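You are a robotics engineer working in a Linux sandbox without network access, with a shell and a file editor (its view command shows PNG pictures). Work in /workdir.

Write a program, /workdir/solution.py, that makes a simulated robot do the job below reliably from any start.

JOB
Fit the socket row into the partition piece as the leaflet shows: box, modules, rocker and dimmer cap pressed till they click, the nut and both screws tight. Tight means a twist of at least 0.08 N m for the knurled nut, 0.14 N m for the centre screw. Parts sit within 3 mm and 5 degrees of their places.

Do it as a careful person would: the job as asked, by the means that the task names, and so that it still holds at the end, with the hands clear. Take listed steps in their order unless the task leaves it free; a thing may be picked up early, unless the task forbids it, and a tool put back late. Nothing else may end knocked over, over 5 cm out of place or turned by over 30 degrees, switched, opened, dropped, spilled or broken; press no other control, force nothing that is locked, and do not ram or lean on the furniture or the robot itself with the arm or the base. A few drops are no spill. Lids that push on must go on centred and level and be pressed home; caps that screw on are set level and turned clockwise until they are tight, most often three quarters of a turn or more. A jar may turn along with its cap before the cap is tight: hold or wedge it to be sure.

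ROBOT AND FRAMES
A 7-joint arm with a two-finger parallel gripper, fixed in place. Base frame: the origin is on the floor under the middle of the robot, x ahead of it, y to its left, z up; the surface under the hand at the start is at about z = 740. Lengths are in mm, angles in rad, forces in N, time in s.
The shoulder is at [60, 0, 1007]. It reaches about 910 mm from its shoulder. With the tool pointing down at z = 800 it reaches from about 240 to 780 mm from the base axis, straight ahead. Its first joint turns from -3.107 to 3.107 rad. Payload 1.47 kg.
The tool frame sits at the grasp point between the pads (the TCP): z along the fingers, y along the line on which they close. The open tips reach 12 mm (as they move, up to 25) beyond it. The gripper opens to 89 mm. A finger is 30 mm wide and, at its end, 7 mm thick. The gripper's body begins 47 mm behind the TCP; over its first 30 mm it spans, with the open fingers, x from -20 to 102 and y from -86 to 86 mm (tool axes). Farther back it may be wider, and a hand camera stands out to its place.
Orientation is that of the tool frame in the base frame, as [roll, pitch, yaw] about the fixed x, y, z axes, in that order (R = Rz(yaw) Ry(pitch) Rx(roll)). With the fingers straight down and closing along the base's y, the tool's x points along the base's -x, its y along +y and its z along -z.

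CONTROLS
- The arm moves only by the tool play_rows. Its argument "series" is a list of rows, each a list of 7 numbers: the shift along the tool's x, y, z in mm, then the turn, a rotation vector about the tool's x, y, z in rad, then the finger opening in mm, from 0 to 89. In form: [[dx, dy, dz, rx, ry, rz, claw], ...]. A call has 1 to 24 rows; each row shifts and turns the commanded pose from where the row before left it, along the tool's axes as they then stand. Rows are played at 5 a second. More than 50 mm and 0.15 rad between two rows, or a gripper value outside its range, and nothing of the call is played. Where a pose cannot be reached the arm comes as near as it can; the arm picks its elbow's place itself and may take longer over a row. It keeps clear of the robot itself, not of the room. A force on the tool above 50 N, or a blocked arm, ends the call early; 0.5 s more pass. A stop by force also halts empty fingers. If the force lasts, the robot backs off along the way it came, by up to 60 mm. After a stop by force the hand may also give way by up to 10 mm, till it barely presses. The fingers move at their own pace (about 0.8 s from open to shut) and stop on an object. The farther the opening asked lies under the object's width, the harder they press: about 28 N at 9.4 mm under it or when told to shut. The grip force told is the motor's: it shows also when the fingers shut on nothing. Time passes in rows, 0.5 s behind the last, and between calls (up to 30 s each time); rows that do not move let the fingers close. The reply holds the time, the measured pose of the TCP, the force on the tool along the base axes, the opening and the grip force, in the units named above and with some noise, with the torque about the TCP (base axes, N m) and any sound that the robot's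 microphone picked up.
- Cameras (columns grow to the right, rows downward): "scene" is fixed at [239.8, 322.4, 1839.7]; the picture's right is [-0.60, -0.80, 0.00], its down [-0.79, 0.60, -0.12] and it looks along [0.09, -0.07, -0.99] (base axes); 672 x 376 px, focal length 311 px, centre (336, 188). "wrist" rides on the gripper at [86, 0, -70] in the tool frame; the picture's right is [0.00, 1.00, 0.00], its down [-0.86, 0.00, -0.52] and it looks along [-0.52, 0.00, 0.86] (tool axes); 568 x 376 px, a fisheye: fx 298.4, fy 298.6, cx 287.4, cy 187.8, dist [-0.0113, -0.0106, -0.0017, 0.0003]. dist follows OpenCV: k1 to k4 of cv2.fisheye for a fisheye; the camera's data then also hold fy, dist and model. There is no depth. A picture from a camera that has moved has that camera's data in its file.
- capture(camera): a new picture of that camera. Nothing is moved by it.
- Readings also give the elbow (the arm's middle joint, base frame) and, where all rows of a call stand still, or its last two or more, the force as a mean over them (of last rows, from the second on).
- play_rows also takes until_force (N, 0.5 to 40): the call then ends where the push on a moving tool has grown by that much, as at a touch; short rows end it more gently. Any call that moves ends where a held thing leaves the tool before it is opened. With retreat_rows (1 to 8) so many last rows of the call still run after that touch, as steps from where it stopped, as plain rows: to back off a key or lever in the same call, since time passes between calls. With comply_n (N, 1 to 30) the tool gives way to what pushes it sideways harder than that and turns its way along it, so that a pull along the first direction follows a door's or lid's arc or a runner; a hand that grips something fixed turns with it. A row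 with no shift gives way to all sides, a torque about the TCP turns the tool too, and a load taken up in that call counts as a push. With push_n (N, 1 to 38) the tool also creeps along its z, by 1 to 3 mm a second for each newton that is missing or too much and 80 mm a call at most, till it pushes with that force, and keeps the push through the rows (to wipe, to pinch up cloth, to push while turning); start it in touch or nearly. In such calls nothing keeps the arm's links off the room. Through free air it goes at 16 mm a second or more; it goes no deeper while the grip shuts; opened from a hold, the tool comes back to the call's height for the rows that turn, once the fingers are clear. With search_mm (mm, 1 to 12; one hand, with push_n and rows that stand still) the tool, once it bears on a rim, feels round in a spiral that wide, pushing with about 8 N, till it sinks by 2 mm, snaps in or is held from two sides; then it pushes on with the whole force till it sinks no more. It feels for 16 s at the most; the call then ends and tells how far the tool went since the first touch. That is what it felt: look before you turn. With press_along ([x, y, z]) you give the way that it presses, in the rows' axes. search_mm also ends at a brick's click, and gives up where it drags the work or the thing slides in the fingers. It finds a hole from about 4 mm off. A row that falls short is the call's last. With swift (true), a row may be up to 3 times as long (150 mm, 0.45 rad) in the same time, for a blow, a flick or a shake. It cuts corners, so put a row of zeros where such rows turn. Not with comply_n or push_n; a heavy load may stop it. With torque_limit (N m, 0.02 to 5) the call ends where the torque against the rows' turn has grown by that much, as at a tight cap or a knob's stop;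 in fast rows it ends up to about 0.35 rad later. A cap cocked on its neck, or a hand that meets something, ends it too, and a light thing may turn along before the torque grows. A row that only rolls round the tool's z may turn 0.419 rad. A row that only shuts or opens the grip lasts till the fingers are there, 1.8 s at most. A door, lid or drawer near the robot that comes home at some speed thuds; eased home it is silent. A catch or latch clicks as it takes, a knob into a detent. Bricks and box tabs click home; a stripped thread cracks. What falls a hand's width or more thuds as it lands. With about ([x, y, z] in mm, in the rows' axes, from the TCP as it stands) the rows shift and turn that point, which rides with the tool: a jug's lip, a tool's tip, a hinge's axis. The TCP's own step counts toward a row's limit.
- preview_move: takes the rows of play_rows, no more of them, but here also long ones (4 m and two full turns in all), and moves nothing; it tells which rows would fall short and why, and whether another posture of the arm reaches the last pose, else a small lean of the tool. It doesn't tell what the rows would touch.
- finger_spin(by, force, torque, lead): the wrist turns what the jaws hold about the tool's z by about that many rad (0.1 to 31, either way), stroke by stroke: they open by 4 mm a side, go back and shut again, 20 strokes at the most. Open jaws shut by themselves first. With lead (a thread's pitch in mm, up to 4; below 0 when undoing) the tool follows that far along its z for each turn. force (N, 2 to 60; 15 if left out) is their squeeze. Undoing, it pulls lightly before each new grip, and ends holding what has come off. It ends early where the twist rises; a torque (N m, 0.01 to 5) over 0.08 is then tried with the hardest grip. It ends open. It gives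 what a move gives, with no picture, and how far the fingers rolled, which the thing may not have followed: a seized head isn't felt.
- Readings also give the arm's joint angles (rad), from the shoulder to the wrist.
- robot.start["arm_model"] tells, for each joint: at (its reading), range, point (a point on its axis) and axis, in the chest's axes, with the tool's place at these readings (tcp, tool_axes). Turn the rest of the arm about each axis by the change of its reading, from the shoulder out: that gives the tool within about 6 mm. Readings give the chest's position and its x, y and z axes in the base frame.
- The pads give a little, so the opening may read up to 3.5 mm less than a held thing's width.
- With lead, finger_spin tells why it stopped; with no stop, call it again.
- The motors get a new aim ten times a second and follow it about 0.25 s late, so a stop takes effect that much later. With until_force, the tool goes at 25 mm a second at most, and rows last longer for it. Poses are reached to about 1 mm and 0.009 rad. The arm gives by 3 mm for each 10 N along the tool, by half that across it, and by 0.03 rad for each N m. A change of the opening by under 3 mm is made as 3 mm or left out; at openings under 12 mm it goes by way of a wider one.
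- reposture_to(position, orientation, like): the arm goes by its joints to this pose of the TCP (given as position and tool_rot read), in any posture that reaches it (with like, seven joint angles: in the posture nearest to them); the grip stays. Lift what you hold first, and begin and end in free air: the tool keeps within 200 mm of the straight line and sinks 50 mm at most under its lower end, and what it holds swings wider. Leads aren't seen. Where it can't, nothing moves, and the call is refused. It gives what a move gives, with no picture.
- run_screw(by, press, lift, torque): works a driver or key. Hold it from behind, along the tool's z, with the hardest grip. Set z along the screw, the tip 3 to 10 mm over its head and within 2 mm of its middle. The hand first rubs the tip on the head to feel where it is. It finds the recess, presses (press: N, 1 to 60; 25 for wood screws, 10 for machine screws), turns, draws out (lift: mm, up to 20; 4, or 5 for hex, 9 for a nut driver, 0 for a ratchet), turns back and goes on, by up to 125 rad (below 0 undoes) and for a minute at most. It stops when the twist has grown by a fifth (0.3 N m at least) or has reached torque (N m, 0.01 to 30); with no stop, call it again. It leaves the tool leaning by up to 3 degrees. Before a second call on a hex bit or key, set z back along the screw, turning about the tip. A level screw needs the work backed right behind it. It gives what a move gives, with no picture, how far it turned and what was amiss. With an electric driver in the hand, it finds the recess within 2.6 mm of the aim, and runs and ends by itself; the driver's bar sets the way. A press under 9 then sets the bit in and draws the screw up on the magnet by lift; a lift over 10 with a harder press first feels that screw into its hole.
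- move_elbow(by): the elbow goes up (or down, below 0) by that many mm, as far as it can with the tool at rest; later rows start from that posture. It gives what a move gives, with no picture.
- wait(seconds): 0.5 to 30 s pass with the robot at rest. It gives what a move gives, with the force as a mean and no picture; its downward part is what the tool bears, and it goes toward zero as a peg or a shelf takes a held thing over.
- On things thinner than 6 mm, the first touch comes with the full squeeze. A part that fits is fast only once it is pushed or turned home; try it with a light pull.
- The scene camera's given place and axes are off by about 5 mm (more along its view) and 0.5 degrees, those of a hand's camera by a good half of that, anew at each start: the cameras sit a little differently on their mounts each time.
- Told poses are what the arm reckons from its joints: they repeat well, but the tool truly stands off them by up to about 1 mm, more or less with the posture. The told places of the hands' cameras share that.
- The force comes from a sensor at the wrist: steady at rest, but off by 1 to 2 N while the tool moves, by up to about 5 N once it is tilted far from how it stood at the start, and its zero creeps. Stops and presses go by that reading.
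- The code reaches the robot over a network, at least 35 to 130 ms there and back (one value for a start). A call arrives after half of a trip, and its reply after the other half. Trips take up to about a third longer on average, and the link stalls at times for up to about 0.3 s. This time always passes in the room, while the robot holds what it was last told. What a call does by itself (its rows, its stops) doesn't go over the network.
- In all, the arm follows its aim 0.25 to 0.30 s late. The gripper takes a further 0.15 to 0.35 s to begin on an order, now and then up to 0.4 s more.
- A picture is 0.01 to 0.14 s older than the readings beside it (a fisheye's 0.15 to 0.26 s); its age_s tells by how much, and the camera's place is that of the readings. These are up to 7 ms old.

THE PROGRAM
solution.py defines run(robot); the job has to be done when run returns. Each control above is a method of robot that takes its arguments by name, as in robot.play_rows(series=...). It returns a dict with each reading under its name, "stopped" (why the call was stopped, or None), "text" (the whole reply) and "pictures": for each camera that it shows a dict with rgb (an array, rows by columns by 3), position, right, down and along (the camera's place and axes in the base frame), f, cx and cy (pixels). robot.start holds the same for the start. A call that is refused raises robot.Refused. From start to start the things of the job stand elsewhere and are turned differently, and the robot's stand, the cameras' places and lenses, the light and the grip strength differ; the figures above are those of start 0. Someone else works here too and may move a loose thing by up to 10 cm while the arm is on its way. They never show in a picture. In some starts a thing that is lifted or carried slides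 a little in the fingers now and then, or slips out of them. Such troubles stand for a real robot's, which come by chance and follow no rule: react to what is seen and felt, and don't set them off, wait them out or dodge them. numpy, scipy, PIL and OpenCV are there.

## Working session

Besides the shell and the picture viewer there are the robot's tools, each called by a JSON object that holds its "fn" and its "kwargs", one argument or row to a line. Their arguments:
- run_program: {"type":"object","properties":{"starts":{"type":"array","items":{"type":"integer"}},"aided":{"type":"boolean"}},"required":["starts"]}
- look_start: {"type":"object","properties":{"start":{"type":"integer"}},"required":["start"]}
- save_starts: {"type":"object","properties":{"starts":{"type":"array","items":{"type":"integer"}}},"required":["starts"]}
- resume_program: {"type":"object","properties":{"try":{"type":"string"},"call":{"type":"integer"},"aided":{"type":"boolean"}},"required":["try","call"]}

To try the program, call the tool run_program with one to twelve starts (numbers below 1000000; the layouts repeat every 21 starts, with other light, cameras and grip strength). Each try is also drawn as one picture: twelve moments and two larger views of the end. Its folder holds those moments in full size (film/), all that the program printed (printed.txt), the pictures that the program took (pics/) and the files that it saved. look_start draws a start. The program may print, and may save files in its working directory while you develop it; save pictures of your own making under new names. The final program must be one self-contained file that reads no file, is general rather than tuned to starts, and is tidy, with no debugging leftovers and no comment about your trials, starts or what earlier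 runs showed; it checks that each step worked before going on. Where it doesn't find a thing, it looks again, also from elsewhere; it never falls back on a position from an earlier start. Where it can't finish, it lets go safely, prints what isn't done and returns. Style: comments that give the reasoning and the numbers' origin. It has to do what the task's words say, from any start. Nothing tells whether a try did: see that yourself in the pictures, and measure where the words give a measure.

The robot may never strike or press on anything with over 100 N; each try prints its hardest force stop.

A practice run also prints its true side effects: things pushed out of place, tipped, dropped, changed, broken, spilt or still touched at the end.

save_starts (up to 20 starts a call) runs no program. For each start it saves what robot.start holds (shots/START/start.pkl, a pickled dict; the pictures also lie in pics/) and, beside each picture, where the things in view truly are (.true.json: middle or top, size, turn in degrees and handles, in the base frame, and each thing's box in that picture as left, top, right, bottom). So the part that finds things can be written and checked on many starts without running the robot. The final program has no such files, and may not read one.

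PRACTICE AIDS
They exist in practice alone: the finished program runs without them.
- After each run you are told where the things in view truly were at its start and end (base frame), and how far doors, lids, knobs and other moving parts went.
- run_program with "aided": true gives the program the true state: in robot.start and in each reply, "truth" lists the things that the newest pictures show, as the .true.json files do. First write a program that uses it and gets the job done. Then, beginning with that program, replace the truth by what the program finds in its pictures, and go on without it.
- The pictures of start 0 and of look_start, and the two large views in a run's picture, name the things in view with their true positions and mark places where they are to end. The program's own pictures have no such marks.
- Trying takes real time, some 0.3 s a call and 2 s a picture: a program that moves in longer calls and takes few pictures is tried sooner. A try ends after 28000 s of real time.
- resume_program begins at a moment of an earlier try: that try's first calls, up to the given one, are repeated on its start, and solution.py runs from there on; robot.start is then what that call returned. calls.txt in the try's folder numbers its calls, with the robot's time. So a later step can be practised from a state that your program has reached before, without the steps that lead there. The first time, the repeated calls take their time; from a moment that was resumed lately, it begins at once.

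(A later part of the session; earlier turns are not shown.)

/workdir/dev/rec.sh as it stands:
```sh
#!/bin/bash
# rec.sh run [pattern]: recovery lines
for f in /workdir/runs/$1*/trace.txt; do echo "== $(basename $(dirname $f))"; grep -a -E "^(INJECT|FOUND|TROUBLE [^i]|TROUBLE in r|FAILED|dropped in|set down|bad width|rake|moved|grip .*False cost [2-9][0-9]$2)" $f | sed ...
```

{"fn": "run_program", "kwargs": {
  "starts": [67,68,69,70,71,72,73,74,75,76,77,78],
  "aided": true
}}

```text
start 67: the program ran to its end; ended at 1283 s after 742 calls; force stops 0; side effects: none; picture: runs/053_start67/film.png
truly, at the start (base frame, mm): four-way frame middle [308.0, 486.0, 746.0], turned 44.0 degrees; socket cover middle [142.0, 497.0, 747.0], turned 0.0 degrees; data cover middle [508.0, 531.0, 747.0], turned 173.0 degrees; dimmer cover middle [280.0, 607.0, 744.0], turned -60.0 degrees; cavity box middle [400.0, 235.0, 765.0], turned 141.0 degrees; power module middle [662.0, 154.0, 759.0], turned -79.0 degrees; data module middle [792.0, 130.0, 759.0], turned 145.0 degrees; switch module middle [624.0, -32.0, 759.0], turned 37.0 degrees; dimmer module middle [546.0, 69.0, 770.0], turned 65.0 degrees; switch rocker middle [456.0, 700.0, 747.0], turned 64.0 degrees; knurled nut middle [658.0, 32.0, 744.0], turned -41.0 degrees; dimmer cap middle [455.0, 364.0, 751.0], turned -33.0 degrees
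truly, at the end (base frame, mm): four-way frame middle [499.0, 343.0, 809.0], turned -45.0 degrees; socket cover middle [424.0, 418.0, 817.0], turned -46.0 degrees; data cover middle [474.0, 368.0, 817.0], turned 135.0 degrees; dimmer cover middle [574.0, 267.0, 814.0], turned -136.0 degrees; switch rocker middle [524.0, 318.0, 817.0], turned -45.0 degrees; dimmer cap middle [574.0, 268.0, 831.0], turned -78.0 degrees; centre screw middle [423.0, 418.0, 816.0], turned 151.0 degrees; centre screw middle [473.0, 368.0, 816.0], turned 116.0 degrees; socket row leaflet middle [775.0, 517.0, 873.0], turned -38.0 degrees
truly, parts that move: way bar (green end pushed in: it drives in; red: o slides from -5 (shut) to 5 (open) mm: 5 at the start, 5 to 5 on the way, 5 at the end; electric cross screwdriver shaft turns from 0 (shut) to 360 (open) degrees: -0 at the start, -2965.4 to -0 on the way, -2965.4 at the end
ALL DONE

start 68: the program ran to its end; ended at 1604 s after 879 calls; force stops 1, the hardest at 54 N; side effects: none; picture: runs/053_start68/film.png
truly, at the start (base frame, mm): four-way frame middle [204.0, 476.0, 746.0], turned 41.0 degrees; socket cover middle [106.0, 532.0, 747.0], turned 65.0 degrees; data cover middle [228.0, 644.0, 747.0], turned -61.0 degrees; dimmer cover middle [383.0, 655.0, 744.0], turned 115.0 degrees; cavity box middle [292.0, 267.0, 765.0], turned -46.0 degrees; power module middle [659.0, 252.0, 759.0], turned -28.0 degrees; data module middle [560.0, -51.0, 759.0], turned 17.0 degrees; switch module middle [629.0, 86.0, 759.0], turned 88.0 degrees; dimmer module middle [483.0, 105.0, 770.0], turned 5.0 degrees; switch rocker middle [457.0, 722.0, 747.0], turned -65.0 degrees; knurled nut middle [399.0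, 362.0, 744.0], turned 124.0 degrees; dimmer cap middle [790.0, 255.0, 751.0], turned -108.0 degrees
truly, at the end (base frame, mm): four-way frame middle [428.0, 343.0, 809.0], turned -45.0 degrees; socket cover middle [353.0, 418.0, 817.0], turned 135.0 degrees; data cover middle [403.0, 368.0, 817.0], turned 135.0 degrees; dimmer cover middle [503.0, 267.0, 814.0], turned 45.0 degrees; switch rocker middle [453.0, 318.0, 817.0], turned 135.0 degrees; dimmer cap middle [503.0, 268.0, 831.0], turned -88.0 degrees; centre screw middle [353.0, 418.0, 816.0], turned 139.0 degrees; centre screw middle [403.0, 368.0, 816.0], turned 151.0 degrees; socket row leaflet middle [676.0, 522.0, 873.0], turned -47.0 degrees
truly, parts that move: way bar (green end pushed in: it drives in; red: o slides from -5 (shut) to 5 (open) mm: 5 at the start, 5 to 5 on the way, 5 at the end; electric cross screwdriver shaft turns from 0 (shut) to 360 (open) degrees: -0 at the start, -2976.1 to -0 on the way, -2976.1 at the end
TROUBLE the arm was stopped on its way
TROUBLE a thing slipped out of the fingers
TROUBLE the cap is not seen in its place
ALL DONE

start 69: the program ran to its end; ended at 1370 s after 720 calls; force stops 0; side effects: none; picture: runs/053_start69/film.png
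truly, at the start (base frame, mm): four-way frame middle [453.0, 260.0, 746.0], turned -2.0 degrees; socket cover middle [327.0, 377.0, 747.0], turned -55.0 degrees; data cover middle [726.0, 338.0, 747.0], turned 28.0 degrees; dimmer cover middle [616.0, 375.0, 744.0], turned 160.0 degrees; cavity box middle [337.0, 44.0, 765.0], turned -93.0 degrees; power module middle [460.0, -221.0, 759.0], turned -176.0 degrees; data module middle [340.0, -322.0, 759.0], turned 179.0 degrees; switch module middle [445.0, -323.0, 759.0], turned -95.0 degrees; dimmer module middle [306.0, -187.0, 770.0], turned -18.0 degrees; switch rocker middle [492.0, 120.0, 747.0], turned -13.0 degrees; knurled nut middle [383.0, -132.0, 744.0], turned 20.0 degrees; dimmer cap middle [619.0, -23.0, 751.0], turned -52.0 degrees; centre screw middle [484.0, 18.0, 744.0], turned 135.0 degrees
truly, at the end (base frame, mm): four-way frame middle [495.0, 40.0, 809.0], turned 90.0 degrees; socket cover middle [495.0, 146.0, 817.0], turned -90.0 degrees; data cover middle [495.0, 75.0, 817.0], turned 90.0 degrees; dimmer cover middle [495.0, -67.0, 814.0], turned 90.0 degrees; switch rocker middle [495.0, 4.0, 817.0], turned -90.0 degrees; dimmer cap middle [495.0, -66.0, 831.0], turned -69.0 degrees; centre screw middle [495.0, 147.0, 816.0], turned 81.0 degrees; centre screw middle [495.0, 76.0, 816.0], turned 90.0 degrees; socket row leaflet middle [822.0, 21.0, 873.0], turned -94.0 degrees
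truly, parts that move: way bar (green end pushed in: it drives in; red: o slides from -5 (shut) to 5 (open) mm: 5 at the start, 5 to 5 on the way, 5 at the end; electric cross screwdriver shaft turns from 0 (shut) to 360 (open) degrees: -0 at the start, -2942.1 to -0 on the way, -2942.1 at the end
ALL DONE

start 70: the program ran to its end; ended at 1200 s after 701 calls; force stops 0; side effects: none; picture: runs/053_start70/film.png
truly, at the start (base frame, mm): four-way frame middle [478.0, 192.0, 746.0], turned 0.0 degrees; socket cover middle [350.0, 297.0, 747.0], turned -10.0 degrees; data cover middle [508.0, 293.0, 747.0], turned 104.0 degrees; dimmer cover middle [626.0, 32.0, 744.0], turned 81.0 degrees; cavity box middle [333.0, -34.0, 765.0], turned -89.0 degrees; power module middle [564.0, -311.0, 759.0], turned -56.0 degrees; data module middle [432.0, -349.0, 759.0], turned -3.0 degrees; switch module middle [744.0, -340.0, 759.0], turned -159.0 degrees; dimmer module middle [345.0, -305.0, 770.0], turned -90.0 degrees; switch rocker middle [699.0, 257.0, 747.0], turned -129.0 degrees; knurled nut middle [496.0, -84.0, 744.0], turned 161.0 degrees; dimmer cap middle [634.0, -133.0, 751.0], turned -48.0 degrees
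truly, at the end (base frame, mm): four-way frame middle [495.0, -60.0, 809.0], turned -90.0 degrees; socket cover middle [495.0, 46.0, 817.0], turned -90.0 degrees; data cover middle [495.0, -25.0, 817.0], turned 90.0 degrees; dimmer cover middle [495.0, -166.0, 815.0], turned 0.0 degrees; switch rocker middle [495.0, -96.0, 817.0], turned 90.0 degrees; dimmer cap middle [495.0, -167.0, 831.0], turned -48.0 degrees; centre screw middle [495.0, -25.0, 816.0], turned 164.0 degrees; centre screw middle [495.0, 46.0, 816.0], turned 91.0 degrees; socket row leaflet middle [805.0, -46.0, 873.0], turned -86.0 degrees
truly, parts that move: way bar (green end pushed in: it drives in; red: o slides from -5 (shut) to 5 (open) mm: 5 at the start, 5 to 5 on the way, 5 at the end; electric cross screwdriver shaft turns from 0 (shut) to 360 (open) degrees: -0 at the start, -2975.7 to -0 on the way, -2975.7 at the end
ALL DONE

start 71: the program ran to its end; ended at 1728 s after 912 calls; force stops 0; side effects: none; picture: runs/053_start71/film.png
truly, at the start (base frame, mm): four-way frame middle [510.0, -112.0, 746.0], turned -51.0 degrees; socket cover middle [515.0, 52.0, 747.0], turned 126.0 degrees; data cover middle [477.0, -407.0, 747.0], turned 118.0 degrees; dimmer cover middle [629.0, -39.0, 744.0], turned 5.0 degrees; cavity box middle [274.0, -226.0, 765.0], turned -129.0 degrees; power module middle [198.0, -482.0, 759.0], turned -96.0 degrees; data module middle [13.0, -442.0, 759.0], turned -123.0 degrees; switch module middle [280.0, -552.0, 759.0], turned -135.0 degrees; dimmer module middle [122.0, -402.0, 770.0], turned -35.0 degrees; switch rocker middle [785.0, -278.0, 747.0], turned 52.0 degrees; knurled nut middle [379.0, -484.0, 744.0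], turned -141.0 degrees; dimmer cap middle [186.0, -659.0, 751.0], turned 33.0 degrees
truly, at the end (base frame, mm): four-way frame middle [379.0, -321.0, 809.0], turned -135.0 degrees; socket cover middle [454.0, -246.0, 817.0], turned 45.0 degrees; data cover middle [404.0, -296.0, 817.0], turned -135.0 degrees; dimmer cover middle [303.0, -396.0, 814.0], turned -45.0 degrees; switch rocker middle [353.0, -347.0, 817.0], turned -135.0 degrees; dimmer cap middle [303.0, -397.0, 831.0], turned 48.0 degrees; centre screw middle [404.0, -296.0, 816.0], turned 63.0 degrees; centre screw middle [454.0, -246.0, 816.0], turned 47.0 degrees; socket row leaflet middle [615.0, -515.0, 873.0], turned -136.0 degrees
truly, parts that move: way bar (green end pushed in: it drives in; red: o slides from -5 (shut) to 5 (open) mm: 5 at the start, 5 to 5 on the way, 5 at the end; electric cross screwdriver shaft turns from 0 (shut) to 360 (open) degrees: -0 at the start, -2976.7 to -0 on the way, -2976.7 at the end
TROUBLE a thing slipped out of the fingers
TROUBLE a thing slipped out of the fingers
ALL DONE

start 72: the program ran to its end; ended at 1238 s after 694 calls; force stops 0; side effects: none; picture: runs/053_start72/film.png
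truly, at the start (base frame, mm): four-way frame middle [470.0, 173.0, 746.0], turned -2.0 degrees; socket cover middle [344.0, 271.0, 747.0], turned 178.0 degrees; data cover middle [516.0, 270.0, 747.0], turned 0.0 degrees; dimmer cover middle [443.0, 291.0, 744.0], turned -92.0 degrees; cavity box middle [342.0, -37.0, 765.0], turned -99.0 degrees; power module middle [682.0, -406.0, 759.0], turned 116.0 degrees; data module middle [334.0, -378.0, 759.0], turned -93.0 degrees; switch module middle [439.0, -329.0, 759.0], turned -178.0 degrees; dimmer module middle [338.0, -267.0, 770.0], turned 16.0 degrees; switch rocker middle [762.0, 251.0, 747.0], turned 117.0 degrees; knurled nut middle [443.0, -422.0, 744.0], turned -5.0 degrees; dimmer cap middle [505.0, -57.0, 751.0], turned -162.0 degrees; centre screw middle [496.0, -186.0, 744.0], turned 57.0 degrees; electric cross screwdriver middle [595.0, 379.0, 899.0], turned 0.0 degrees; way bar (green end pushed in: it drives in; red: o middle [595.0, 374.0, 848.0], slid to 5.0 (shut -5.0, open 5.0); cross screwdriver middle [393.0, 369.0, 755.0], turned -7.0 degrees
truly, at the end (base frame, mm): four-way frame middle [495.0, -60.0, 809.0], turned -90.0 degrees; socket cover middle [495.0, 46.0, 817.0], turned 90.0 degrees; data cover middle [495.0, -24.0, 817.0], turned -90.0 degrees; dimmer cover middle [495.0, -167.0, 814.0], turned -179.0 degrees; switch rocker middle [495.0, -95.0, 817.0], turned 90.0 degrees; dimmer cap middle [495.0, -166.0, 831.0], turned -28.0 degrees; centre screw middle [495.0, -24.0, 816.0], turned 82.0 degrees; centre screw middle [495.0, 47.0, 816.0], turned 107.0 degrees; socket row leaflet middle [800.0, -80.0, 873.0], turned -91.0 degrees
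truly, parts that move: way bar (green end pushed in: it drives in; red: o slides from -5 (shut) to 5 (open) mm: 5 at the start, 5 to 5 on the way, 5 at the end; electric cross screwdriver shaft turns from 0 (shut) to 360 (open) degrees: -0 at the start, -2964.2 to -0 on the way, -2964.2 at the end
ALL DONE

start 73: the program ran to its end; ended at 1121 s after 624 calls; force stops 0; side effects: none; picture: runs/053_start73/film.png
truly, at the start (base frame, mm): four-way frame middle [453.0, 127.0, 746.0], turned -2.0 degrees; socket cover middle [322.0, 221.0, 747.0], turned 102.0 degrees; data cover middle [551.0, 238.0, 747.0], turned -102.0 degrees; dimmer cover middle [418.0, 247.0, 744.0], turned -87.0 degrees; cavity box middle [355.0, -136.0, 765.0], turned -87.0 degrees; power module middle [395.0, -350.0, 759.0], turned 32.0 degrees; data module middle [317.0, -460.0, 759.0], turned -98.0 degrees; switch module middle [425.0, -489.0, 759.0], turned -104.0 degrees; dimmer module middle [662.0, -453.0, 770.0], turned -43.0 degrees; switch rocker middle [666.0, 162.0, 747.0], turned 110.0 degrees; knurled nut middle [509.0, -477.0, 744.0], turned 117.0 degrees; dimmer cap middle [617.0, -158.0, 751.0], turned 140.0 degrees; centre screw middle [272.0, -234.0, 744.0], turned 106.0 degrees
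truly, at the end (base frame, mm): four-way frame middle [495.0, -110.0, 809.0], turned -90.0 degrees; socket cover middle [495.0, -3.0, 817.0], turned 90.0 degrees; data cover middle [495.0, -75.0, 817.0], turned -90.0 degrees; dimmer cover middle [495.0, -216.0, 815.0], turned -90.0 degrees; switch rocker middle [495.0, -145.0, 817.0], turned 90.0 degrees; dimmer cap middle [495.0, -216.0, 831.0], turned 125.0 degrees; centre screw middle [495.0, -4.0, 816.0], turned 92.0 degrees; centre screw middle [495.0, -75.0, 816.0], turned 96.0 degrees; socket row leaflet middle [785.0, -146.0, 873.0], turned -95.0 degrees
truly, parts that move: way bar (green end pushed in: it drives in; red: o slides from -5 (shut) to 5 (open) mm: 5 at the start, 5 to 5 on the way, 5 at the end; electric cross screwdriver shaft turns from 0 (shut) to 360 (open) degrees: -0 at the start, -2889 to -0 on the way, -2888.9 at the end
ALL DONE

start 74: the program ran to its end; ended at 1914 s after 1096 calls; force stops 1, the hardest at 56 N; side effects: none; picture: runs/053_start74/film.png
truly, at the start (base frame, mm): four-way frame middle [257.0, 497.0, 746.0], turned 47.0 degrees; socket cover middle [85.0, 456.0, 747.0], turned 126.0 degrees; data cover middle [196.0, 618.0, 747.0], turned -50.0 degrees; dimmer cover middle [116.0, 541.0, 744.0], turned -60.0 degrees; cavity box middle [303.0, 243.0, 765.0], turned -50.0 degrees; power module middle [529.0, 115.0, 759.0], turned 52.0 degrees; data module middle [556.0, -3.0, 759.0], turned -25.0 degrees; switch module middle [590.0, 194.0, 759.0], turned 40.0 degrees; dimmer module middle [498.0, 270.0, 770.0], turned 47.0 degrees; switch rocker middle [274.0, 672.0, 747.0], turned -147.0 degrees; knurled nut middle [714.0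, 123.0, 744.0], turned -155.0 degrees; dimmer cap middle [710.0, 287.0, 751.0], turned -127.0 degrees; centre screw middle [423.0, 92.0, 744.0], turned -60.0 degrees; socket row leaflet middle [677.0, 559.0, 873.0], turned -44.0 degrees
truly, at the end (base frame, mm): four-way frame middle [428.0, 343.0, 809.0], turned -45.0 degrees; socket cover middle [352.0, 418.0, 817.0], turned 135.0 degrees; data cover middle [403.0, 368.0, 817.0], turned -46.0 degrees; dimmer cover middle [503.0, 267.0, 814.0], turned -135.0 degrees; switch rocker middle [453.0, 318.0, 817.0], turned -45.0 degrees; dimmer cap middle [503.0, 268.0, 831.0], turned -112.0 degrees; centre screw middle [352.0, 418.0, 816.0], turned 136.0 degrees; centre screw middle [403.0, 368.0, 816.0], turned 142.0 degrees; socket row leaflet middle [677.0, 559.0, 873.0], turned -44.0 degrees
truly, parts that move: way bar (green end pushed in: it drives in; red: o slides from -5 (shut) to 5 (open) mm: 5 at the start, 5 to 5 on the way, 5 at the end; electric cross screwdriver shaft turns from 0 (shut) to 360 (open) degrees: -0 at the start, -3254.7 to -0 on the way, -3254.7 at the end
TROUBLE the arm was stopped on its way
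TROUBLE in recover the driver does not go into its block
TROUBLE the driver does not go into its block
TROUBLE the rocker is not seen in its place
ALL DONE

start 75: the program ran to its end; ended at 1311 s after 753 calls; force stops 0; side effects: none; picture: runs/053_start75/film.png
truly, at the start (base frame, mm): four-way frame middle [252.0, 493.0, 746.0], turned 50.0 degrees; socket cover middle [92.0, 476.0, 747.0], turned 50.0 degrees; data cover middle [221.0, 626.0, 747.0], turned -55.0 degrees; dimmer cover middle [144.0, 566.0, 744.0], turned -39.0 degrees; cavity box middle [350.0, 212.0, 765.0], turned -38.0 degrees; power module middle [531.0, 94.0, 759.0], turned 65.0 degrees; data module middle [565.0, -21.0, 759.0], turned -56.0 degrees; switch module middle [664.0, 78.0, 759.0], turned 39.0 degrees; dimmer module middle [462.0, 28.0, 770.0], turned -43.0 degrees; switch rocker middle [332.0, 750.0, 747.0], turned -64.0 degrees; knurled nut middle [362.0, 407.0, 744.0], turned 74.0 degrees; dimmer cap middle [639.0, 234.0, 751.0], turned 36.0 degrees
truly, at the end (base frame, mm): four-way frame middle [428.0, 343.0, 809.0], turned -45.0 degrees; socket cover middle [353.0, 418.0, 817.0], turned 134.0 degrees; data cover middle [403.0, 368.0, 817.0], turned 135.0 degrees; dimmer cover middle [503.0, 268.0, 815.0], turned -45.0 degrees; switch rocker middle [453.0, 318.0, 817.0], turned 135.0 degrees; dimmer cap middle [503.0, 268.0, 831.0], turned 51.0 degrees; centre screw middle [403.0, 368.0, 816.0], turned 148.0 degrees; centre screw middle [353.0, 418.0, 816.0], turned 134.0 degrees; socket row leaflet middle [578.0, 586.0, 873.0], turned -48.0 degrees
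truly, parts that move: way bar (green end pushed in: it drives in; red: o slides from -5 (shut) to 5 (open) mm: 5 at the start, 5 to 5 on the way, 5 at the end; electric cross screwdriver shaft turns from 0 (shut) to 360 (open) degrees: -0 at the start, -2981.3 to -0 on the way, -2981.3 at the end
ALL DONE

start 76: the program ran to its end; ended at 1318 s after 734 calls; force stops 0; side effects: none; picture: runs/053_start76/film.png
truly, at the start (base frame, mm): four-way frame middle [282.0, 533.0, 746.0], turned 39.0 degrees; socket cover middle [87.0, 506.0, 747.0], turned 164.0 degrees; data cover middle [273.0, 674.0, 747.0], turned -55.0 degrees; dimmer cover middle [190.0, 604.0, 744.0], turned -42.0 degrees; cavity box middle [357.0, 249.0, 765.0], turned -41.0 degrees; power module middle [621.0, 150.0, 759.0], turned -103.0 degrees; data module middle [613.0, -7.0, 759.0], turned -52.0 degrees; switch module middle [807.0, 259.0, 759.0], turned -24.0 degrees; dimmer module middle [541.0, 60.0, 770.0], turned -59.0 degrees; switch rocker middle [515.0, 524.0, 747.0], turned -169.0 degrees; knurled nut middle [649.0, 284.0, 744.0], turned -112.0 degrees; dimmer cap middle [500.0, 358.0, 751.0], turned -160.0 degrees
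truly, at the end (base frame, mm): four-way frame middle [463.0, 378.0, 809.0], turned -45.0 degrees; socket cover middle [388.0, 454.0, 817.0], turned 134.0 degrees; data cover middle [438.0, 403.0, 817.0], turned 135.0 degrees; dimmer cover middle [538.0, 303.0, 814.0], turned -45.0 degrees; switch rocker middle [488.0, 353.0, 817.0], turned 135.0 degrees; dimmer cap middle [539.0, 303.0, 831.0], turned -84.0 degrees; centre screw middle [438.0, 403.0, 816.0], turned 139.0 degrees; centre screw middle [388.0, 454.0, 816.0], turned 135.0 degrees; socket row leaflet middle [694.0, 575.0, 873.0], turned -44.0 degrees
truly, parts that move: way bar (green end pushed in: it drives in; red: o slides from -5 (shut) to 5 (open) mm: 5 at the start, 5 to 5 on the way, 5 at the end; electric cross screwdriver shaft turns from 0 (shut) to 360 (open) degrees: -0 at the start, -2944.6 to -0 on the way, -2944.6 at the end
ALL DONE

start 77: the program ran to its end; ended at 1153 s after 680 calls; force stops 0; side effects: none; picture: runs/053_start77/film.png
truly, at the start (base frame, mm): four-way frame middle [460.0, 185.0, 746.0], turned 0.0 degrees; socket cover middle [351.0, 66.0, 747.0], turned -102.0 degrees; data cover middle [486.0, 289.0, 747.0], turned -83.0 degrees; dimmer cover middle [392.0, 311.0, 744.0], turned 152.0 degrees; cavity box middle [355.0, -132.0, 765.0], turned 78.0 degrees; power module middle [479.0, -289.0, 759.0], turned 88.0 degrees; data module middle [337.0, -418.0, 759.0], turned 159.0 degrees; switch module middle [602.0, -291.0, 759.0], turned -62.0 degrees; dimmer module middle [447.0, -388.0, 770.0], turned -11.0 degrees; switch rocker middle [784.0, 219.0, 747.0], turned -165.0 degrees; knurled nut middle [686.0, -304.0,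 744.0], turned 126.0 degrees; dimmer cap middle [626.0, -18.0, 751.0], turned 55.0 degrees
truly, at the end (base frame, mm): four-way frame middle [495.0, -60.0, 809.0], turned -90.0 degrees; socket cover middle [495.0, 46.0, 817.0], turned -90.0 degrees; data cover middle [495.0, -24.0, 817.0], turned -90.0 degrees; dimmer cover middle [495.0, -166.0, 814.0], turned 90.0 degrees; switch rocker middle [495.0, -95.0, 817.0], turned 90.0 degrees; dimmer cap middle [495.0, -167.0, 831.0], turned 41.0 degrees; centre screw middle [495.0, 46.0, 816.0], turned 87.0 degrees; centre screw middle [495.0, -25.0, 816.0], turned 87.0 degrees; socket row leaflet middle [823.0, -121.0, 873.0], turned -90.0 degrees
truly, parts that move: way bar (green end pushed in: it drives in; red: o slides from -5 (shut) to 5 (open) mm: 5 at the start, 5 to 5 on the way, 5 at the end; electric cross screwdriver shaft turns from 0 (shut) to 360 (open) degrees: -0 at the start, -2893.2 to -0 on the way, -2893.2 at the end
ALL DONE

start 78: the program ran to its end; ended at 1427 s after 864 calls; force stops 0; side effects: none; picture: runs/053_start78/film.png
truly, at the start (base frame, mm): four-way frame middle [323.0, 431.0, 746.0], turned 43.0 degrees; socket cover middle [183.0, 456.0, 747.0], turned 151.0 degrees; data cover middle [379.0, 640.0, 747.0], turned -13.0 degrees; dimmer cover middle [260.0, 540.0, 744.0], turned -12.0 degrees; cavity box middle [417.0, 203.0, 765.0], turned -47.0 degrees; power module middle [689.0, 87.0, 759.0], turned -66.0 degrees; data module middle [645.0, -48.0, 759.0], turned -137.0 degrees; switch module middle [853.0, 184.0, 759.0], turned -158.0 degrees; dimmer module middle [573.0, 40.0, 770.0], turned -88.0 degrees; switch rocker middle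 [466.0, 571.0, 747.0], turned -134.0 degrees; knurled nut middle [772.0, 284.0, 744.0], turned 20.0 degrees; dimmer cap middle [655.0, 385.0, 751.0], turned -24.0 degrees
truly, at the end (base frame, mm): four-way frame middle [534.0, 307.0, 809.0], turned -45.0 degrees; socket cover middle [459.0, 383.0, 817.0], turned 135.0 degrees; data cover middle [509.0, 333.0, 817.0], turned -45.0 degrees; dimmer cover middle [609.0, 232.0, 814.0], turned -46.0 degrees; switch rocker middle [559.0, 282.0, 817.0], turned 135.0 degrees; dimmer cap middle [609.0, 232.0, 831.0], turned -27.0 degrees; centre screw middle [509.0, 333.0, 816.0], turned 151.0 degrees; centre screw middle [459.0, 383.0, 816.0], turned 119.0 degrees; socket row leaflet middle [796.0, 494.0, 873.0], turned -50.0 degrees
truly, parts that move: way bar (green end pushed in: it drives in; red: o slides from -5 (shut) to 5 (open) mm: 5 at the start, 5 to 5 on the way, 5 at the end; electric cross screwdriver shaft turns from 0 (shut) to 360 (open) degrees: -0 at the start, -2996.1 to -0 on the way, -2996.1 at the end
TROUBLE a thing slipped out of the fingers
ALL DONE
```

```bash
cd /workdir; dev/rec.sh 053 | grep -v "^set down\|^dropped" ; grep -n -B14 -A14 "TROUBLE the arm was stopped" runs/053_start68/trace.txt | cut -c1-260
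```

```text
== 053_start67
== 053_start68
TROUBLE the arm was stopped on its way
TROUBLE a thing slipped out of the fingers
TROUBLE the cap is not seen in its place
grip cap lean 5.9  36 False cost 22.3
== 053_start69
rake rocker [ 0.1 -45. 0. ] 30.0
grip second screw lean 0.0  9.0 False cost 20.8
== 053_start70
bad width 0.0
bad width 44.5
== 053_start71
grip first screw lean 1.9090959104164224e-06  9.0 False cost 25.3
TROUBLE a thing slipped out of the fingers
grip rocker lean 23.9  55.0 False cost 26.1
TROUBLE a thing slipped out of the fingers
grip rocker lean 39.1  55.0 False cost 51.2
grip rocker lean 30.2  55.0 False cost 25.0
== 053_start72
rake second screw [ 0.0 70. 0. ] 39.9
grip second screw lean 1.2074182697257333e-06  9.0 False cost 22.5
grip rocker lean 12.0  55.0 False cost 24.0
== 053_start73
== 053_start74
TROUBLE the arm was stopped on its way
TROUBLE in recover the driver does not go into its block
TROUBLE the driver does not go into its block
TROUBLE the rocker is not seen in its place
== 053_start75
rake nut [ 31.8 -31.8 0. ] 24.0
grip first screw lean 24.0  9.0 False cost 23.0
== 053_start76
== 053_start77
== 053_start78
TROUBLE a thing slipped out of the fingers
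851-board touch 0.29548000852503264
852-  #514 rows1  t 859.6 [312.0, 376.6, 1035.1] F [0.6, 0.6, -3.4] w 42.0 28.2 j3 0.06 
853-  #515 rows2  t 860.8 [353.1, 416.5, 1035.8] F [-0.1, 0.5, -3.4] w 42.0 27.8 j3 0.04 
854-  #516 rows4 {'until_force': 4} t 862.2 [352.8, 417.8, 1026.6] F [-0.1, 0.6, -2.9] w 42.0 27.3 j3 0.05 
855-  #517 rows12 {'until_force': 3} t 865.2 [352.2, 417.6, 1018.3] F [0.1, 0.3, -2.1] w 42.0 27.5 j3 0.05 stopped in row 12: FORCE
856-bit touch (0, 0) [-104.81    0.61   78.11] -2.800000000000068
857-  #518 rows8 {'push_n': 13, 'press_along': [0.6378033698577236, 0.002243303010443287, 0.7701959679131898]} t 867.5 [351.8, 417.9, 1016.5] F [0.0, -0.8, 8.5] w 42.0 27.7 j3 0.05 
858-  #519 rows8 {'push_n': 13, 'press_along': [0.6378033698577235, 0.002243303010443315, 0.7701959679131898]} t 869.7 [351.4, 417.9, 1015.1] F [0.2, -1.0, 8.9] w 42.0 27.6 j3 0.05  | heard: click
859-driven 0.72 [-105.01    0.47   74.91] True
860-  #520 rows2  t 870.7 [351.4, 417.4, 1015.2] F [1.6, 1.9, -3.2] w 42.0 27.9 j3 0.06 
861-  #521 rows3  t 871.9 [351.9, 417.1, 1015.2] F [1.2, 1.5, -3.9] w 42.0 28.2 j3 0.06 
862-  #522 rows3  t 873.2 [352.4, 417.2, 1015.1] F [1.2, 1.4, -4.0] w 42.0 28.4 j3 0.06 
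863-  #523 rows10 {'until_force': 8} t 874.4 [352.4, 416.9, 1015.1] F [0.0, 0.6, -5.1] w 42.0 27.5 j3 0.06 stopped in row 3: FORCE
864-  #524 rows24  t 875.7 [352.0, 401.9, 1024.0] F [-0.1, -1.6, 2.0] w 42.3 23.1 j3 0.07 stops so far: 1, the hardest at 54 N | stopped in row 3: the force on the tool passed its limit at 54 N (the readings are from after the stop); the commanded pose is now 
865:TROUBLE the arm was stopped on its way
866-== saved trouble524 at call 524
867-  #525 rows1  t 877.1 [350.3, 402.5, 1016.8] F [0.4, 0.4, -3.2] w 42.3 27.7 j3 0.07  | stops so far: 1, the hardest at 54 N
868-  #526 rows21  t 882.1 [184.4, 722.9, 1022.0] F [0.8, 0.1, -3.6] w 42.0 26.5 j3 0.31 stops so far: 1, the hardest at 54 N
869-  #527 reposture_to  t 883.2 [187.3, 724.0, 1031.1] F [0.8, 0.2, -3.4] w 42.0 26.8 j3 0.03 stops so far: 1, the hardest at 54 N
870-  #528 rows1  t 884.0 [187.9, 723.3, 1030.3] F [1.1, -0.1, -3.4] w 42.0 26.4 j3 0.03  | stops so far: 1, the hardest at 54 N
871-  #529 capture 86 driver
872-   fit 184 ['driver'] [187.92 723.11 829.17] [ -0.     0.26 134.81] share 0.75 n 88 str 0.48
873-   fit 185 ['driver'] [184.5  719.93 829.3 ] [  0.87   2.15 134.77] share 0.75 n 88 str 0.50
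874-   fit 186 ['driver'] [184.92 720.29 825.05] [  0.75   1.9  134.78] share 0.72 n 88 str 0.47
875-   fit 187 ['driver'] [182.45 717.87 821.6 ] [  1.31   3.22 134.8 ] share 0.80 n 88 str 0.55
876-   fit 188 ['driver'] [184.67 720.08 821.19] [  0.81   2.03 134.82] share 0.78 n 88 str 0.54
877-   fit 189 ['driver'] [184.9  720.4  832.25] [  0.82   1.97 134.8 ] share 1.00 n 88 str 0.68
878-in hand [129.43   0.92 149.96] [32.16 32.44 85.97]
879-  #530 rows1 {'until_force': 4} t 885.8 [187.2, 722.5, 1009.7] F [0.8, 0.4, -3.3] w 42.0 26.4 j3 0.01 stops so far: 1, the hardest at 54 N
```

```bash
cd /workdir && grep -n -B22 -A75 "TROUBLE the arm was stopped" runs/053_start74/trace.txt | cut -c1-220
```

```text
797-  #472 rows1  t 767.5 [352.5, 418.5, 1050.2] F [2.3, -0.6, -3.1] w 42.0 27.5 j3 0.02 
798-  #473 capture 76 driver
799-   fit 175 ['driver'] [353.26 418.27 850.22] [ 0.06 -0.09 44.92] share 1.00 n 88 str 0.79
800-in hand [126.91   0.13 154.55] [30.98 31.02 86.09]
801-   fit 176 ['partition'] [427.85 342.05 739.9 ] [ -0.     0.   -45.31] share 0.89 n 74 str 0.72
802-  #474 rows2  t 769.5 [311.2, 379.1, 1050.1] F [2.2, -0.9, -3.3] w 42.0 27.7 j3 0.05 
803-  #475 rows10 {'until_force': 4} t 772.2 [311.6, 378.7, 1001.1] F [2.4, -0.8, -3.2] w 42.0 28.2 j3 0.05 
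804-  #476 rows13 {'until_force': 3} t 774.5 [312.1, 378.9, 996.7] F [2.3, -0.8, -3.1] w 42.0 27.7 j3 0.06 stopped in row 9: FORCE
805-board touch 0.3145526629185724
806-  #477 rows1  t 776.0 [312.1, 377.6, 1034.9] F [2.2, -0.6, -3.4] w 42.0 27.6 j3 0.07 
807-  #478 rows2  t 777.8 [351.8, 417.8, 1035.1] F [2.3, -0.9, -3.5] w 42.0 27.9 j3 0.05 
808-  #479 rows3 {'until_force': 4} t 779.0 [352.1, 417.1, 1025.2] F [2.3, -0.8, -3.3] w 42.0 28.0 j3 0.05 
809-  #480 rows12 {'until_force': 3} t 781.9 [352.4, 418.2, 1017.8] F [2.8, -1.4, -2.7] w 42.0 28.1 j3 0.05 stopped in row 12: FORCE
810-bit touch (0, 0) [-105.12    0.05   77.93] -3.0000000000001137
811-  #481 rows8 {'push_n': 13, 'press_along': [0.6377514000043542, 0.000265418840142001, 0.7702422225153106]} t 784.1 [352.4, 419.0, 1016.4] F [1.9, -2.6, 8.4] w 42.0 27.4 j3 0.05 
812-  #482 rows8 {'push_n': 13, 'press_along': [0.6377514000043544, 0.000265418840142001, 0.7702422225153106]} t 786.2 [352.1, 419.2, 1014.6] F [2.3, -3.0, 10.4] w 42.0 28.1 j3 0.06  | heard: click
813-driven 0.67 [-105.03    0.31   74.74] True
814-  #483 rows3  t 787.4 [352.2, 418.3, 1014.8] F [3.5, -1.4, -5.6] w 42.0 27.7 j3 0.06 
815-  #484 rows3  t 788.6 [352.1, 418.3, 1014.8] F [3.5, -0.8, -7.0] w 42.0 27.5 j3 0.06 
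816-  #485 rows3  t 789.8 [352.7, 417.9, 1014.8] F [2.8, -1.2, -7.0] w 42.0 27.2 j3 0.06 
817-  #486 rows10 {'until_force': 8} t 791.0 [352.5, 418.2, 1014.9] F [2.5, -1.0, -7.1] w 42.0 28.1 j3 0.07 stopped in row 3: FORCE
818-  #487 rows24  t 792.3 [350.3, 403.0, 1024.4] F [2.4, -0.2, 1.7] w 43.2 25.0 j3 0.07 heard: pop | stops so far: 1, the hardest at 56 N | stopped in row 3: the force on the tool passed its limit at 56 N (the readings 
819:TROUBLE the arm was stopped on its way
820-== saved trouble487 at call 487
821-  #488 rows1  t 793.6 [349.2, 402.1, 1016.9] F [2.0, -0.6, -3.1] w 43.2 27.2 j3 0.07  | heard: snap | stops so far: 1, the hardest at 56 N
822-  #489 rows21  t 798.5 [185.1, 722.8, 1017.5] F [0.1, -1.0, -2.2] w 43.2 27.4 j3 0.31 stops so far: 1, the hardest at 56 N
823-  #490 reposture_to  t 799.8 [187.6, 724.2, 1030.1] F [0.3, -1.0, -2.5] w 43.2 27.5 j3 0.02 stops so far: 1, the hardest at 56 N
824-  #491 rows1  t 800.5 [187.3, 724.3, 1030.1] F [0.2, -1.1, -2.5] w 43.2 27.2 j3 0.02  | stops so far: 1, the hardest at 56 N
825-  #492 capture 77 driver
826-   fit 177 ['driver'] [185.86 727.32 831.16] [  0.78  -0.12 133.79] share 0.53 n 88 str 0.36
827-   fit 178 ['driver'] [190.19 732.09 831.35] [ -0.21  -2.92 133.92] share 0.57 n 88 str 0.40
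828-   fit 179 ['driver'] [199.87 739.71 826.82] [ -1.54  -5.25 134.03] share 0.44 n 88 str 0.32
829-   fit 180 ['driver'] [201.24 740.8  822.51] [ -1.5   -5.11 134.12] share 0.36 n 88 str 0.25
830-   fit 181 ['driver'] [203.14 742.25 819.65] [ -1.49  -5.03 134.14] share 0.36 n 88 str 0.25
831-   fit 182 ['driver'] [197.71 737.7  836.48] [ -0.89  -4.02 134.08] share 0.50 n 88 str 0.34
832-   fit 183 ['driver'] [175.52 714.81 826.47] [  1.7    3.14 134.12] share 0.18 n 88 str 0.13
833-   fit 184 ['driver'] [204.68 742.86 840.9 ] [ -1.5   -5.   134.17] share 0.36 n 88 str 0.25
834-   fit 185 ['driver'] [173.44 709.34 822.27] [  0.78   2.2  134.49] share 0.18 n 88 str 0.12
835-in hand [125.48   3.72 154.37] [30.64 31.42 86.99]
836-  #493 rows1 {'until_force': 4} t 802.2 [187.6, 722.3, 1011.2] F [0.2, -1.2, -2.1] w 43.2 27.1 j3 0.01 stops so far: 1, the hardest at 56 N
837-  #494 rows19 {'until_force': 4} t 803.9 [186.9, 723.0, 999.9] F [0.0, -1.1, -1.1] w 43.2 27.4 j3 0.01 stops so far: 1, the hardest at 56 N | stopped in row 6: FORCE
838-driver down 61.03993706114136
839-  #495 rows2  t 804.9 [188.4, 722.2, 1010.6] F [0.5, -0.8, -2.3] w 43.2 26.9 j3 0.02 stops so far: 1, the hardest at 56 N
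840-  #496 rows1 {'until_force': 4} t 805.6 [191.3, 722.1, 1010.5] F [0.2, -1.2, -2.3] w 43.2 27.3 j3 0.02 stops so far: 1, the hardest at 56 N
841-  #497 rows19 {'until_force': 4} t 807.3 [190.7, 722.6, 999.8] F [0.4, -1.0, -0.9] w 42.7 26.8 j3 0.02 stops so far: 1, the hardest at 56 N | stopped in row 6: FORCE
842-driver down 60.939937061141336
843-  #498 rows2  t 808.3 [191.4, 721.9, 1010.3] F [0.5, -0.9, -2.7] w 42.7 27.1 j3 0.03 stops so far: 1, the hardest at 56 N
844-  #499 rows1 {'until_force': 4} t 809.1 [189.5, 724.9, 1010.7] F [0.1, -1.1, -2.4] w 42.7 26.5 j3 0.03 stops so far: 1, the hardest at 56 N
845-  #500 rows19 {'until_force': 4} t 810.6 [189.3, 725.0, 999.8] F [0.4, -0.6, -0.7] w 42.7 26.5 j3 0.03 stops so far: 1, the hardest at 56 N | stopped in row 5: FORCE
846-driver down 60.939937061141336
847-  #501 rows2  t 811.6 [190.0, 725.0, 1010.7] F [0.3, -0.9, -2.3] w 42.7 26.7 j3 0.04 stops so far: 1, the hardest at 56 N
848-  #502 rows1 {'until_force': 4} t 812.4 [186.8, 725.0, 1010.8] F [0.6, -1.2, -2.4] w 42.7 26.9 j3 0.04 stops so far: 1, the hardest at 56 N
849-  #503 rows19 {'until_force': 4} t 814.1 [186.5, 725.0, 1000.0] F [0.1, -1.2, -1.0] w 42.7 26.5 j3 0.04 stops so far: 1, the hardest at 56 N | stopped in row 6: FORCE
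850-driver down 61.13993706114138
851-  #504 rows2  t 815.1 [186.0, 725.4, 1009.9] F [0.3, -0.9, -2.5] w 42.7 26.4 j3 0.04 stops so far: 1, the hardest at 56 N
852-  #505 rows1 {'until_force': 4} t 815.9 [184.7, 723.1, 1011.1] F [0.4, -1.2, -2.0] w 42.7 26.3 j3 0.04 stops so far: 1, the hardest at 56 N
853-  #506 rows19 {'until_force': 4} t 817.5 [184.8, 723.4, 1000.0] F [0.2, -0.9, -1.3] w 42.7 26.0 j3 0.04 stops so far: 1, the hardest at 56 N | stopped in row 5: FORCE
854-driver down 61.13993706114138
855-  #507 rows2  t 818.5 [184.4, 722.5, 1010.0] F [0.3, -1.0, -2.7] w 42.7 26.5 j3 0.04 stops so far: 1, the hardest at 56 N
856-  #508 rows1 {'until_force': 4} t 819.3 [186.4, 719.6, 1010.3] F [0.3, -1.2, -2.1] w 42.7 26.2 j3 0.04 stops so far: 1, the hardest at 56 N
857-  #509 rows19 {'until_force': 4} t 820.9 [185.8, 719.1, 999.7] F [0.3, -0.9, -1.2] w 42.7 26.1 j3 0.04 stops so far: 1, the hardest at 56 N | stopped in row 5: FORCE
858-driver down 60.83993706114143
859-  #510 rows2  t 821.9 [186.0, 721.2, 1010.3] F [0.2, -0.8, -2.3] w 42.7 26.5 j3 0.05 stops so far: 1, the hardest at 56 N
860-  #511 rows1 {'until_force': 4} t 822.7 [189.5, 720.5, 1010.7] F [0.0, -1.1, -1.9] w 42.7 26.1 j3 0.05 stops so far: 1, the hardest at 56 N
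861-  #512 rows19 {'until_force': 4} t 824.4 [189.6, 720.9, 999.8] F [0.1, -1.0, -0.7] w 42.5 25.3 j3 0.05 stops so far: 1, the hardest at 56 N | stopped in row 6: FORCE
862-driver down 60.939937061141336
863-  #513 rows2  t 825.3 [188.9, 719.4, 1010.4] F [0.5, -1.3, -2.2] w 42.5 26.2 j3 0.06 stops so far: 1, the hardest at 56 N
864-  #514 rows1 {'until_force': 4} t 826.1 [194.1, 722.1, 1010.7] F [0.0, -1.3, -2.4] w 42.5 26.3 j3 0.06 stops so far: 1, the hardest at 56 N
865-  #515 rows19 {'until_force': 4} t 827.8 [193.8, 722.5, 999.4] F [0.3, -1.0, -1.2] w 42.5 25.9 j3 0.06 stops so far: 1, the hardest at 56 N | stopped in row 5: FORCE
866-driver down 60.53993706114136
867-  #516 rows2  t 828.8 [193.6, 723.3, 1010.4] F [0.3, -1.1, -2.4] w 42.5 26.4 j3 0.07 stops so far: 1, the hardest at 56 N
868-  #517 rows1 {'until_force': 4} t 829.6 [192.8, 725.5, 1011.1] F [0.3, -0.9, -2.2] w 42.5 26.1 j3 0.07 stops so far: 1, the hardest at 56 N
869-  #518 rows19 {'until_force': 4} t 831.2 [192.6, 725.9, 999.5] F [0.0, -1.0, -1.0] w 42.5 25.8 j3 0.07 stops so far: 1, the hardest at 56 N | stopped in row 6: FORCE
870-driver down 60.63993706114138
871-  #519 rows2  t 832.2 [192.9, 725.2, 1010.5] F [0.3, -1.2, -2.2] w 42.5 26.2 j3 0.07 stops so far: 1, the hardest at 56 N
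872-  #520 rows1 {'until_force': 4} t 833.0 [191.0, 727.7, 1010.9] F [0.4, -0.8, -2.0] w 42.5 25.6 j3 0.07 stops so far: 1, the hardest at 56 N
873-  #521 rows19 {'until_force': 4} t 834.7 [191.3, 727.5, 999.4] F [0.1, -1.3, -0.6] w 42.5 26.2 j3 0.07 stops so far: 1, the hardest at 56 N | stopped in row 6: FORCE
874-driver down 60.53993706114136
875-  #522 rows2  t 835.7 [189.8, 727.4, 1010.7] F [0.4, -1.2, -2.2] w 42.5 25.7 j3 0.08 stops so far: 1, the hardest at 56 N
876-  #523 rows1 {'until_force': 4} t 836.6 [187.2, 729.1, 1011.3] F [0.3, -0.9, -2.3] w 42.5 25.6 j3 0.08 stops so far: 1, the hardest at 56 N
877-  #524 rows19 {'until_force': 4} t 838.3 [187.2, 729.2, 999.4] F [0.3, -0.7, -0.5] w 42.5 25.3 j3 0.08 stops so far: 1, the hardest at 56 N | stopped in row 5: FORCE
878-driver down 60.53993706114136
879-  #525 rows2  t 839.2 [188.1, 727.9, 1010.4] F [0.3, -1.1, -2.2] w 42.5 25.6 j3 0.09 stops so far: 1, the hardest at 56 N
880-  #526 rows1 {'until_force': 4} t 840.0 [184.5, 728.0, 1011.5] F [0.1, -1.1, -2.3] w 42.5 26.0 j3 0.09 stops so far: 1, the hardest at 56 N
881-  #527 rows19 {'until_force': 4} t 841.5 [184.5, 728.0, 999.6] F [0.1, -1.0, -1.7] w 42.5 25.2 j3 0.08 stops so far: 1, the hardest at 56 N | stopped in row 5: FORCE
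882-driver down 60.739937061141404
883-  #528 rows2  t 842.5 [185.2, 727.6, 1010.3] F [0.3, -1.1, -2.2] w 42.5 25.5 j3 0.09 stops so far: 1, the hardest at 56 N
884-  #529 rows1 {'until_force': 4} t 843.3 [183.1, 725.5, 1010.4] F [0.3, -1.1, -2.2] w 42.5 25.4 j3 0.09 stops so far: 1, the hardest at 56 N
885-  #530 rows19 {'until_force': 4} t 845.0 [182.8, 725.5, 999.5] F [0.4, -0.8, -0.6] w 42.5 24.9 j3 0.09 stops so far: 1, the hardest at 56 N | stopped in row 5: FORCE
886-driver down 60.63993706114138
887-  #531 rows2  t 846.0 [182.4, 725.6, 1010.1] F [0.5, -1.0, -2.1] w 42.5 25.1 j3 0.09 stops so far: 1, the hardest at 56 N
888-  #532 rows1 {'until_force': 4} t 846.7 [181.7, 722.2, 1010.2] F [0.0, -1.2, -2.0] w 42.5 25.3 j3 0.09 stops so far: 1, the hardest at 56 N
889-  #533 rows19 {'until_force': 4} t 848.4 [181.1, 722.4, 999.4] F [0.3, -0.8, -0.9] w 42.5 25.4 j3 0.09 stops so far: 1, the hardest at 56 N | stopped in row 6: FORCE
890-driver down 60.53993706114136
891-  #534 rows2  t 850.2 [182.8, 723.5, 1009.8] F [0.3, -0.8, -2.2] w 42.5 25.1 j3 0.10 stops so far: 1, the hardest at 56 N
892-  #535 rows1 {'until_force': 4} t 851.0 [183.7, 719.7, 1010.6] F [0.6, -0.8, -1.7] w 42.5 25.3 j3 0.10 stops so far: 1, the hardest at 56 N
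893-  #536 rows19 {'until_force': 4} t 852.6 [183.6, 720.0, 999.1] F [0.2, -1.2, -0.4] w 42.5 25.6 j3 0.10 stops so far: 1, the hardest at 56 N | stopped in row 5: FORCE
894-driver down 60.239937061141404
```

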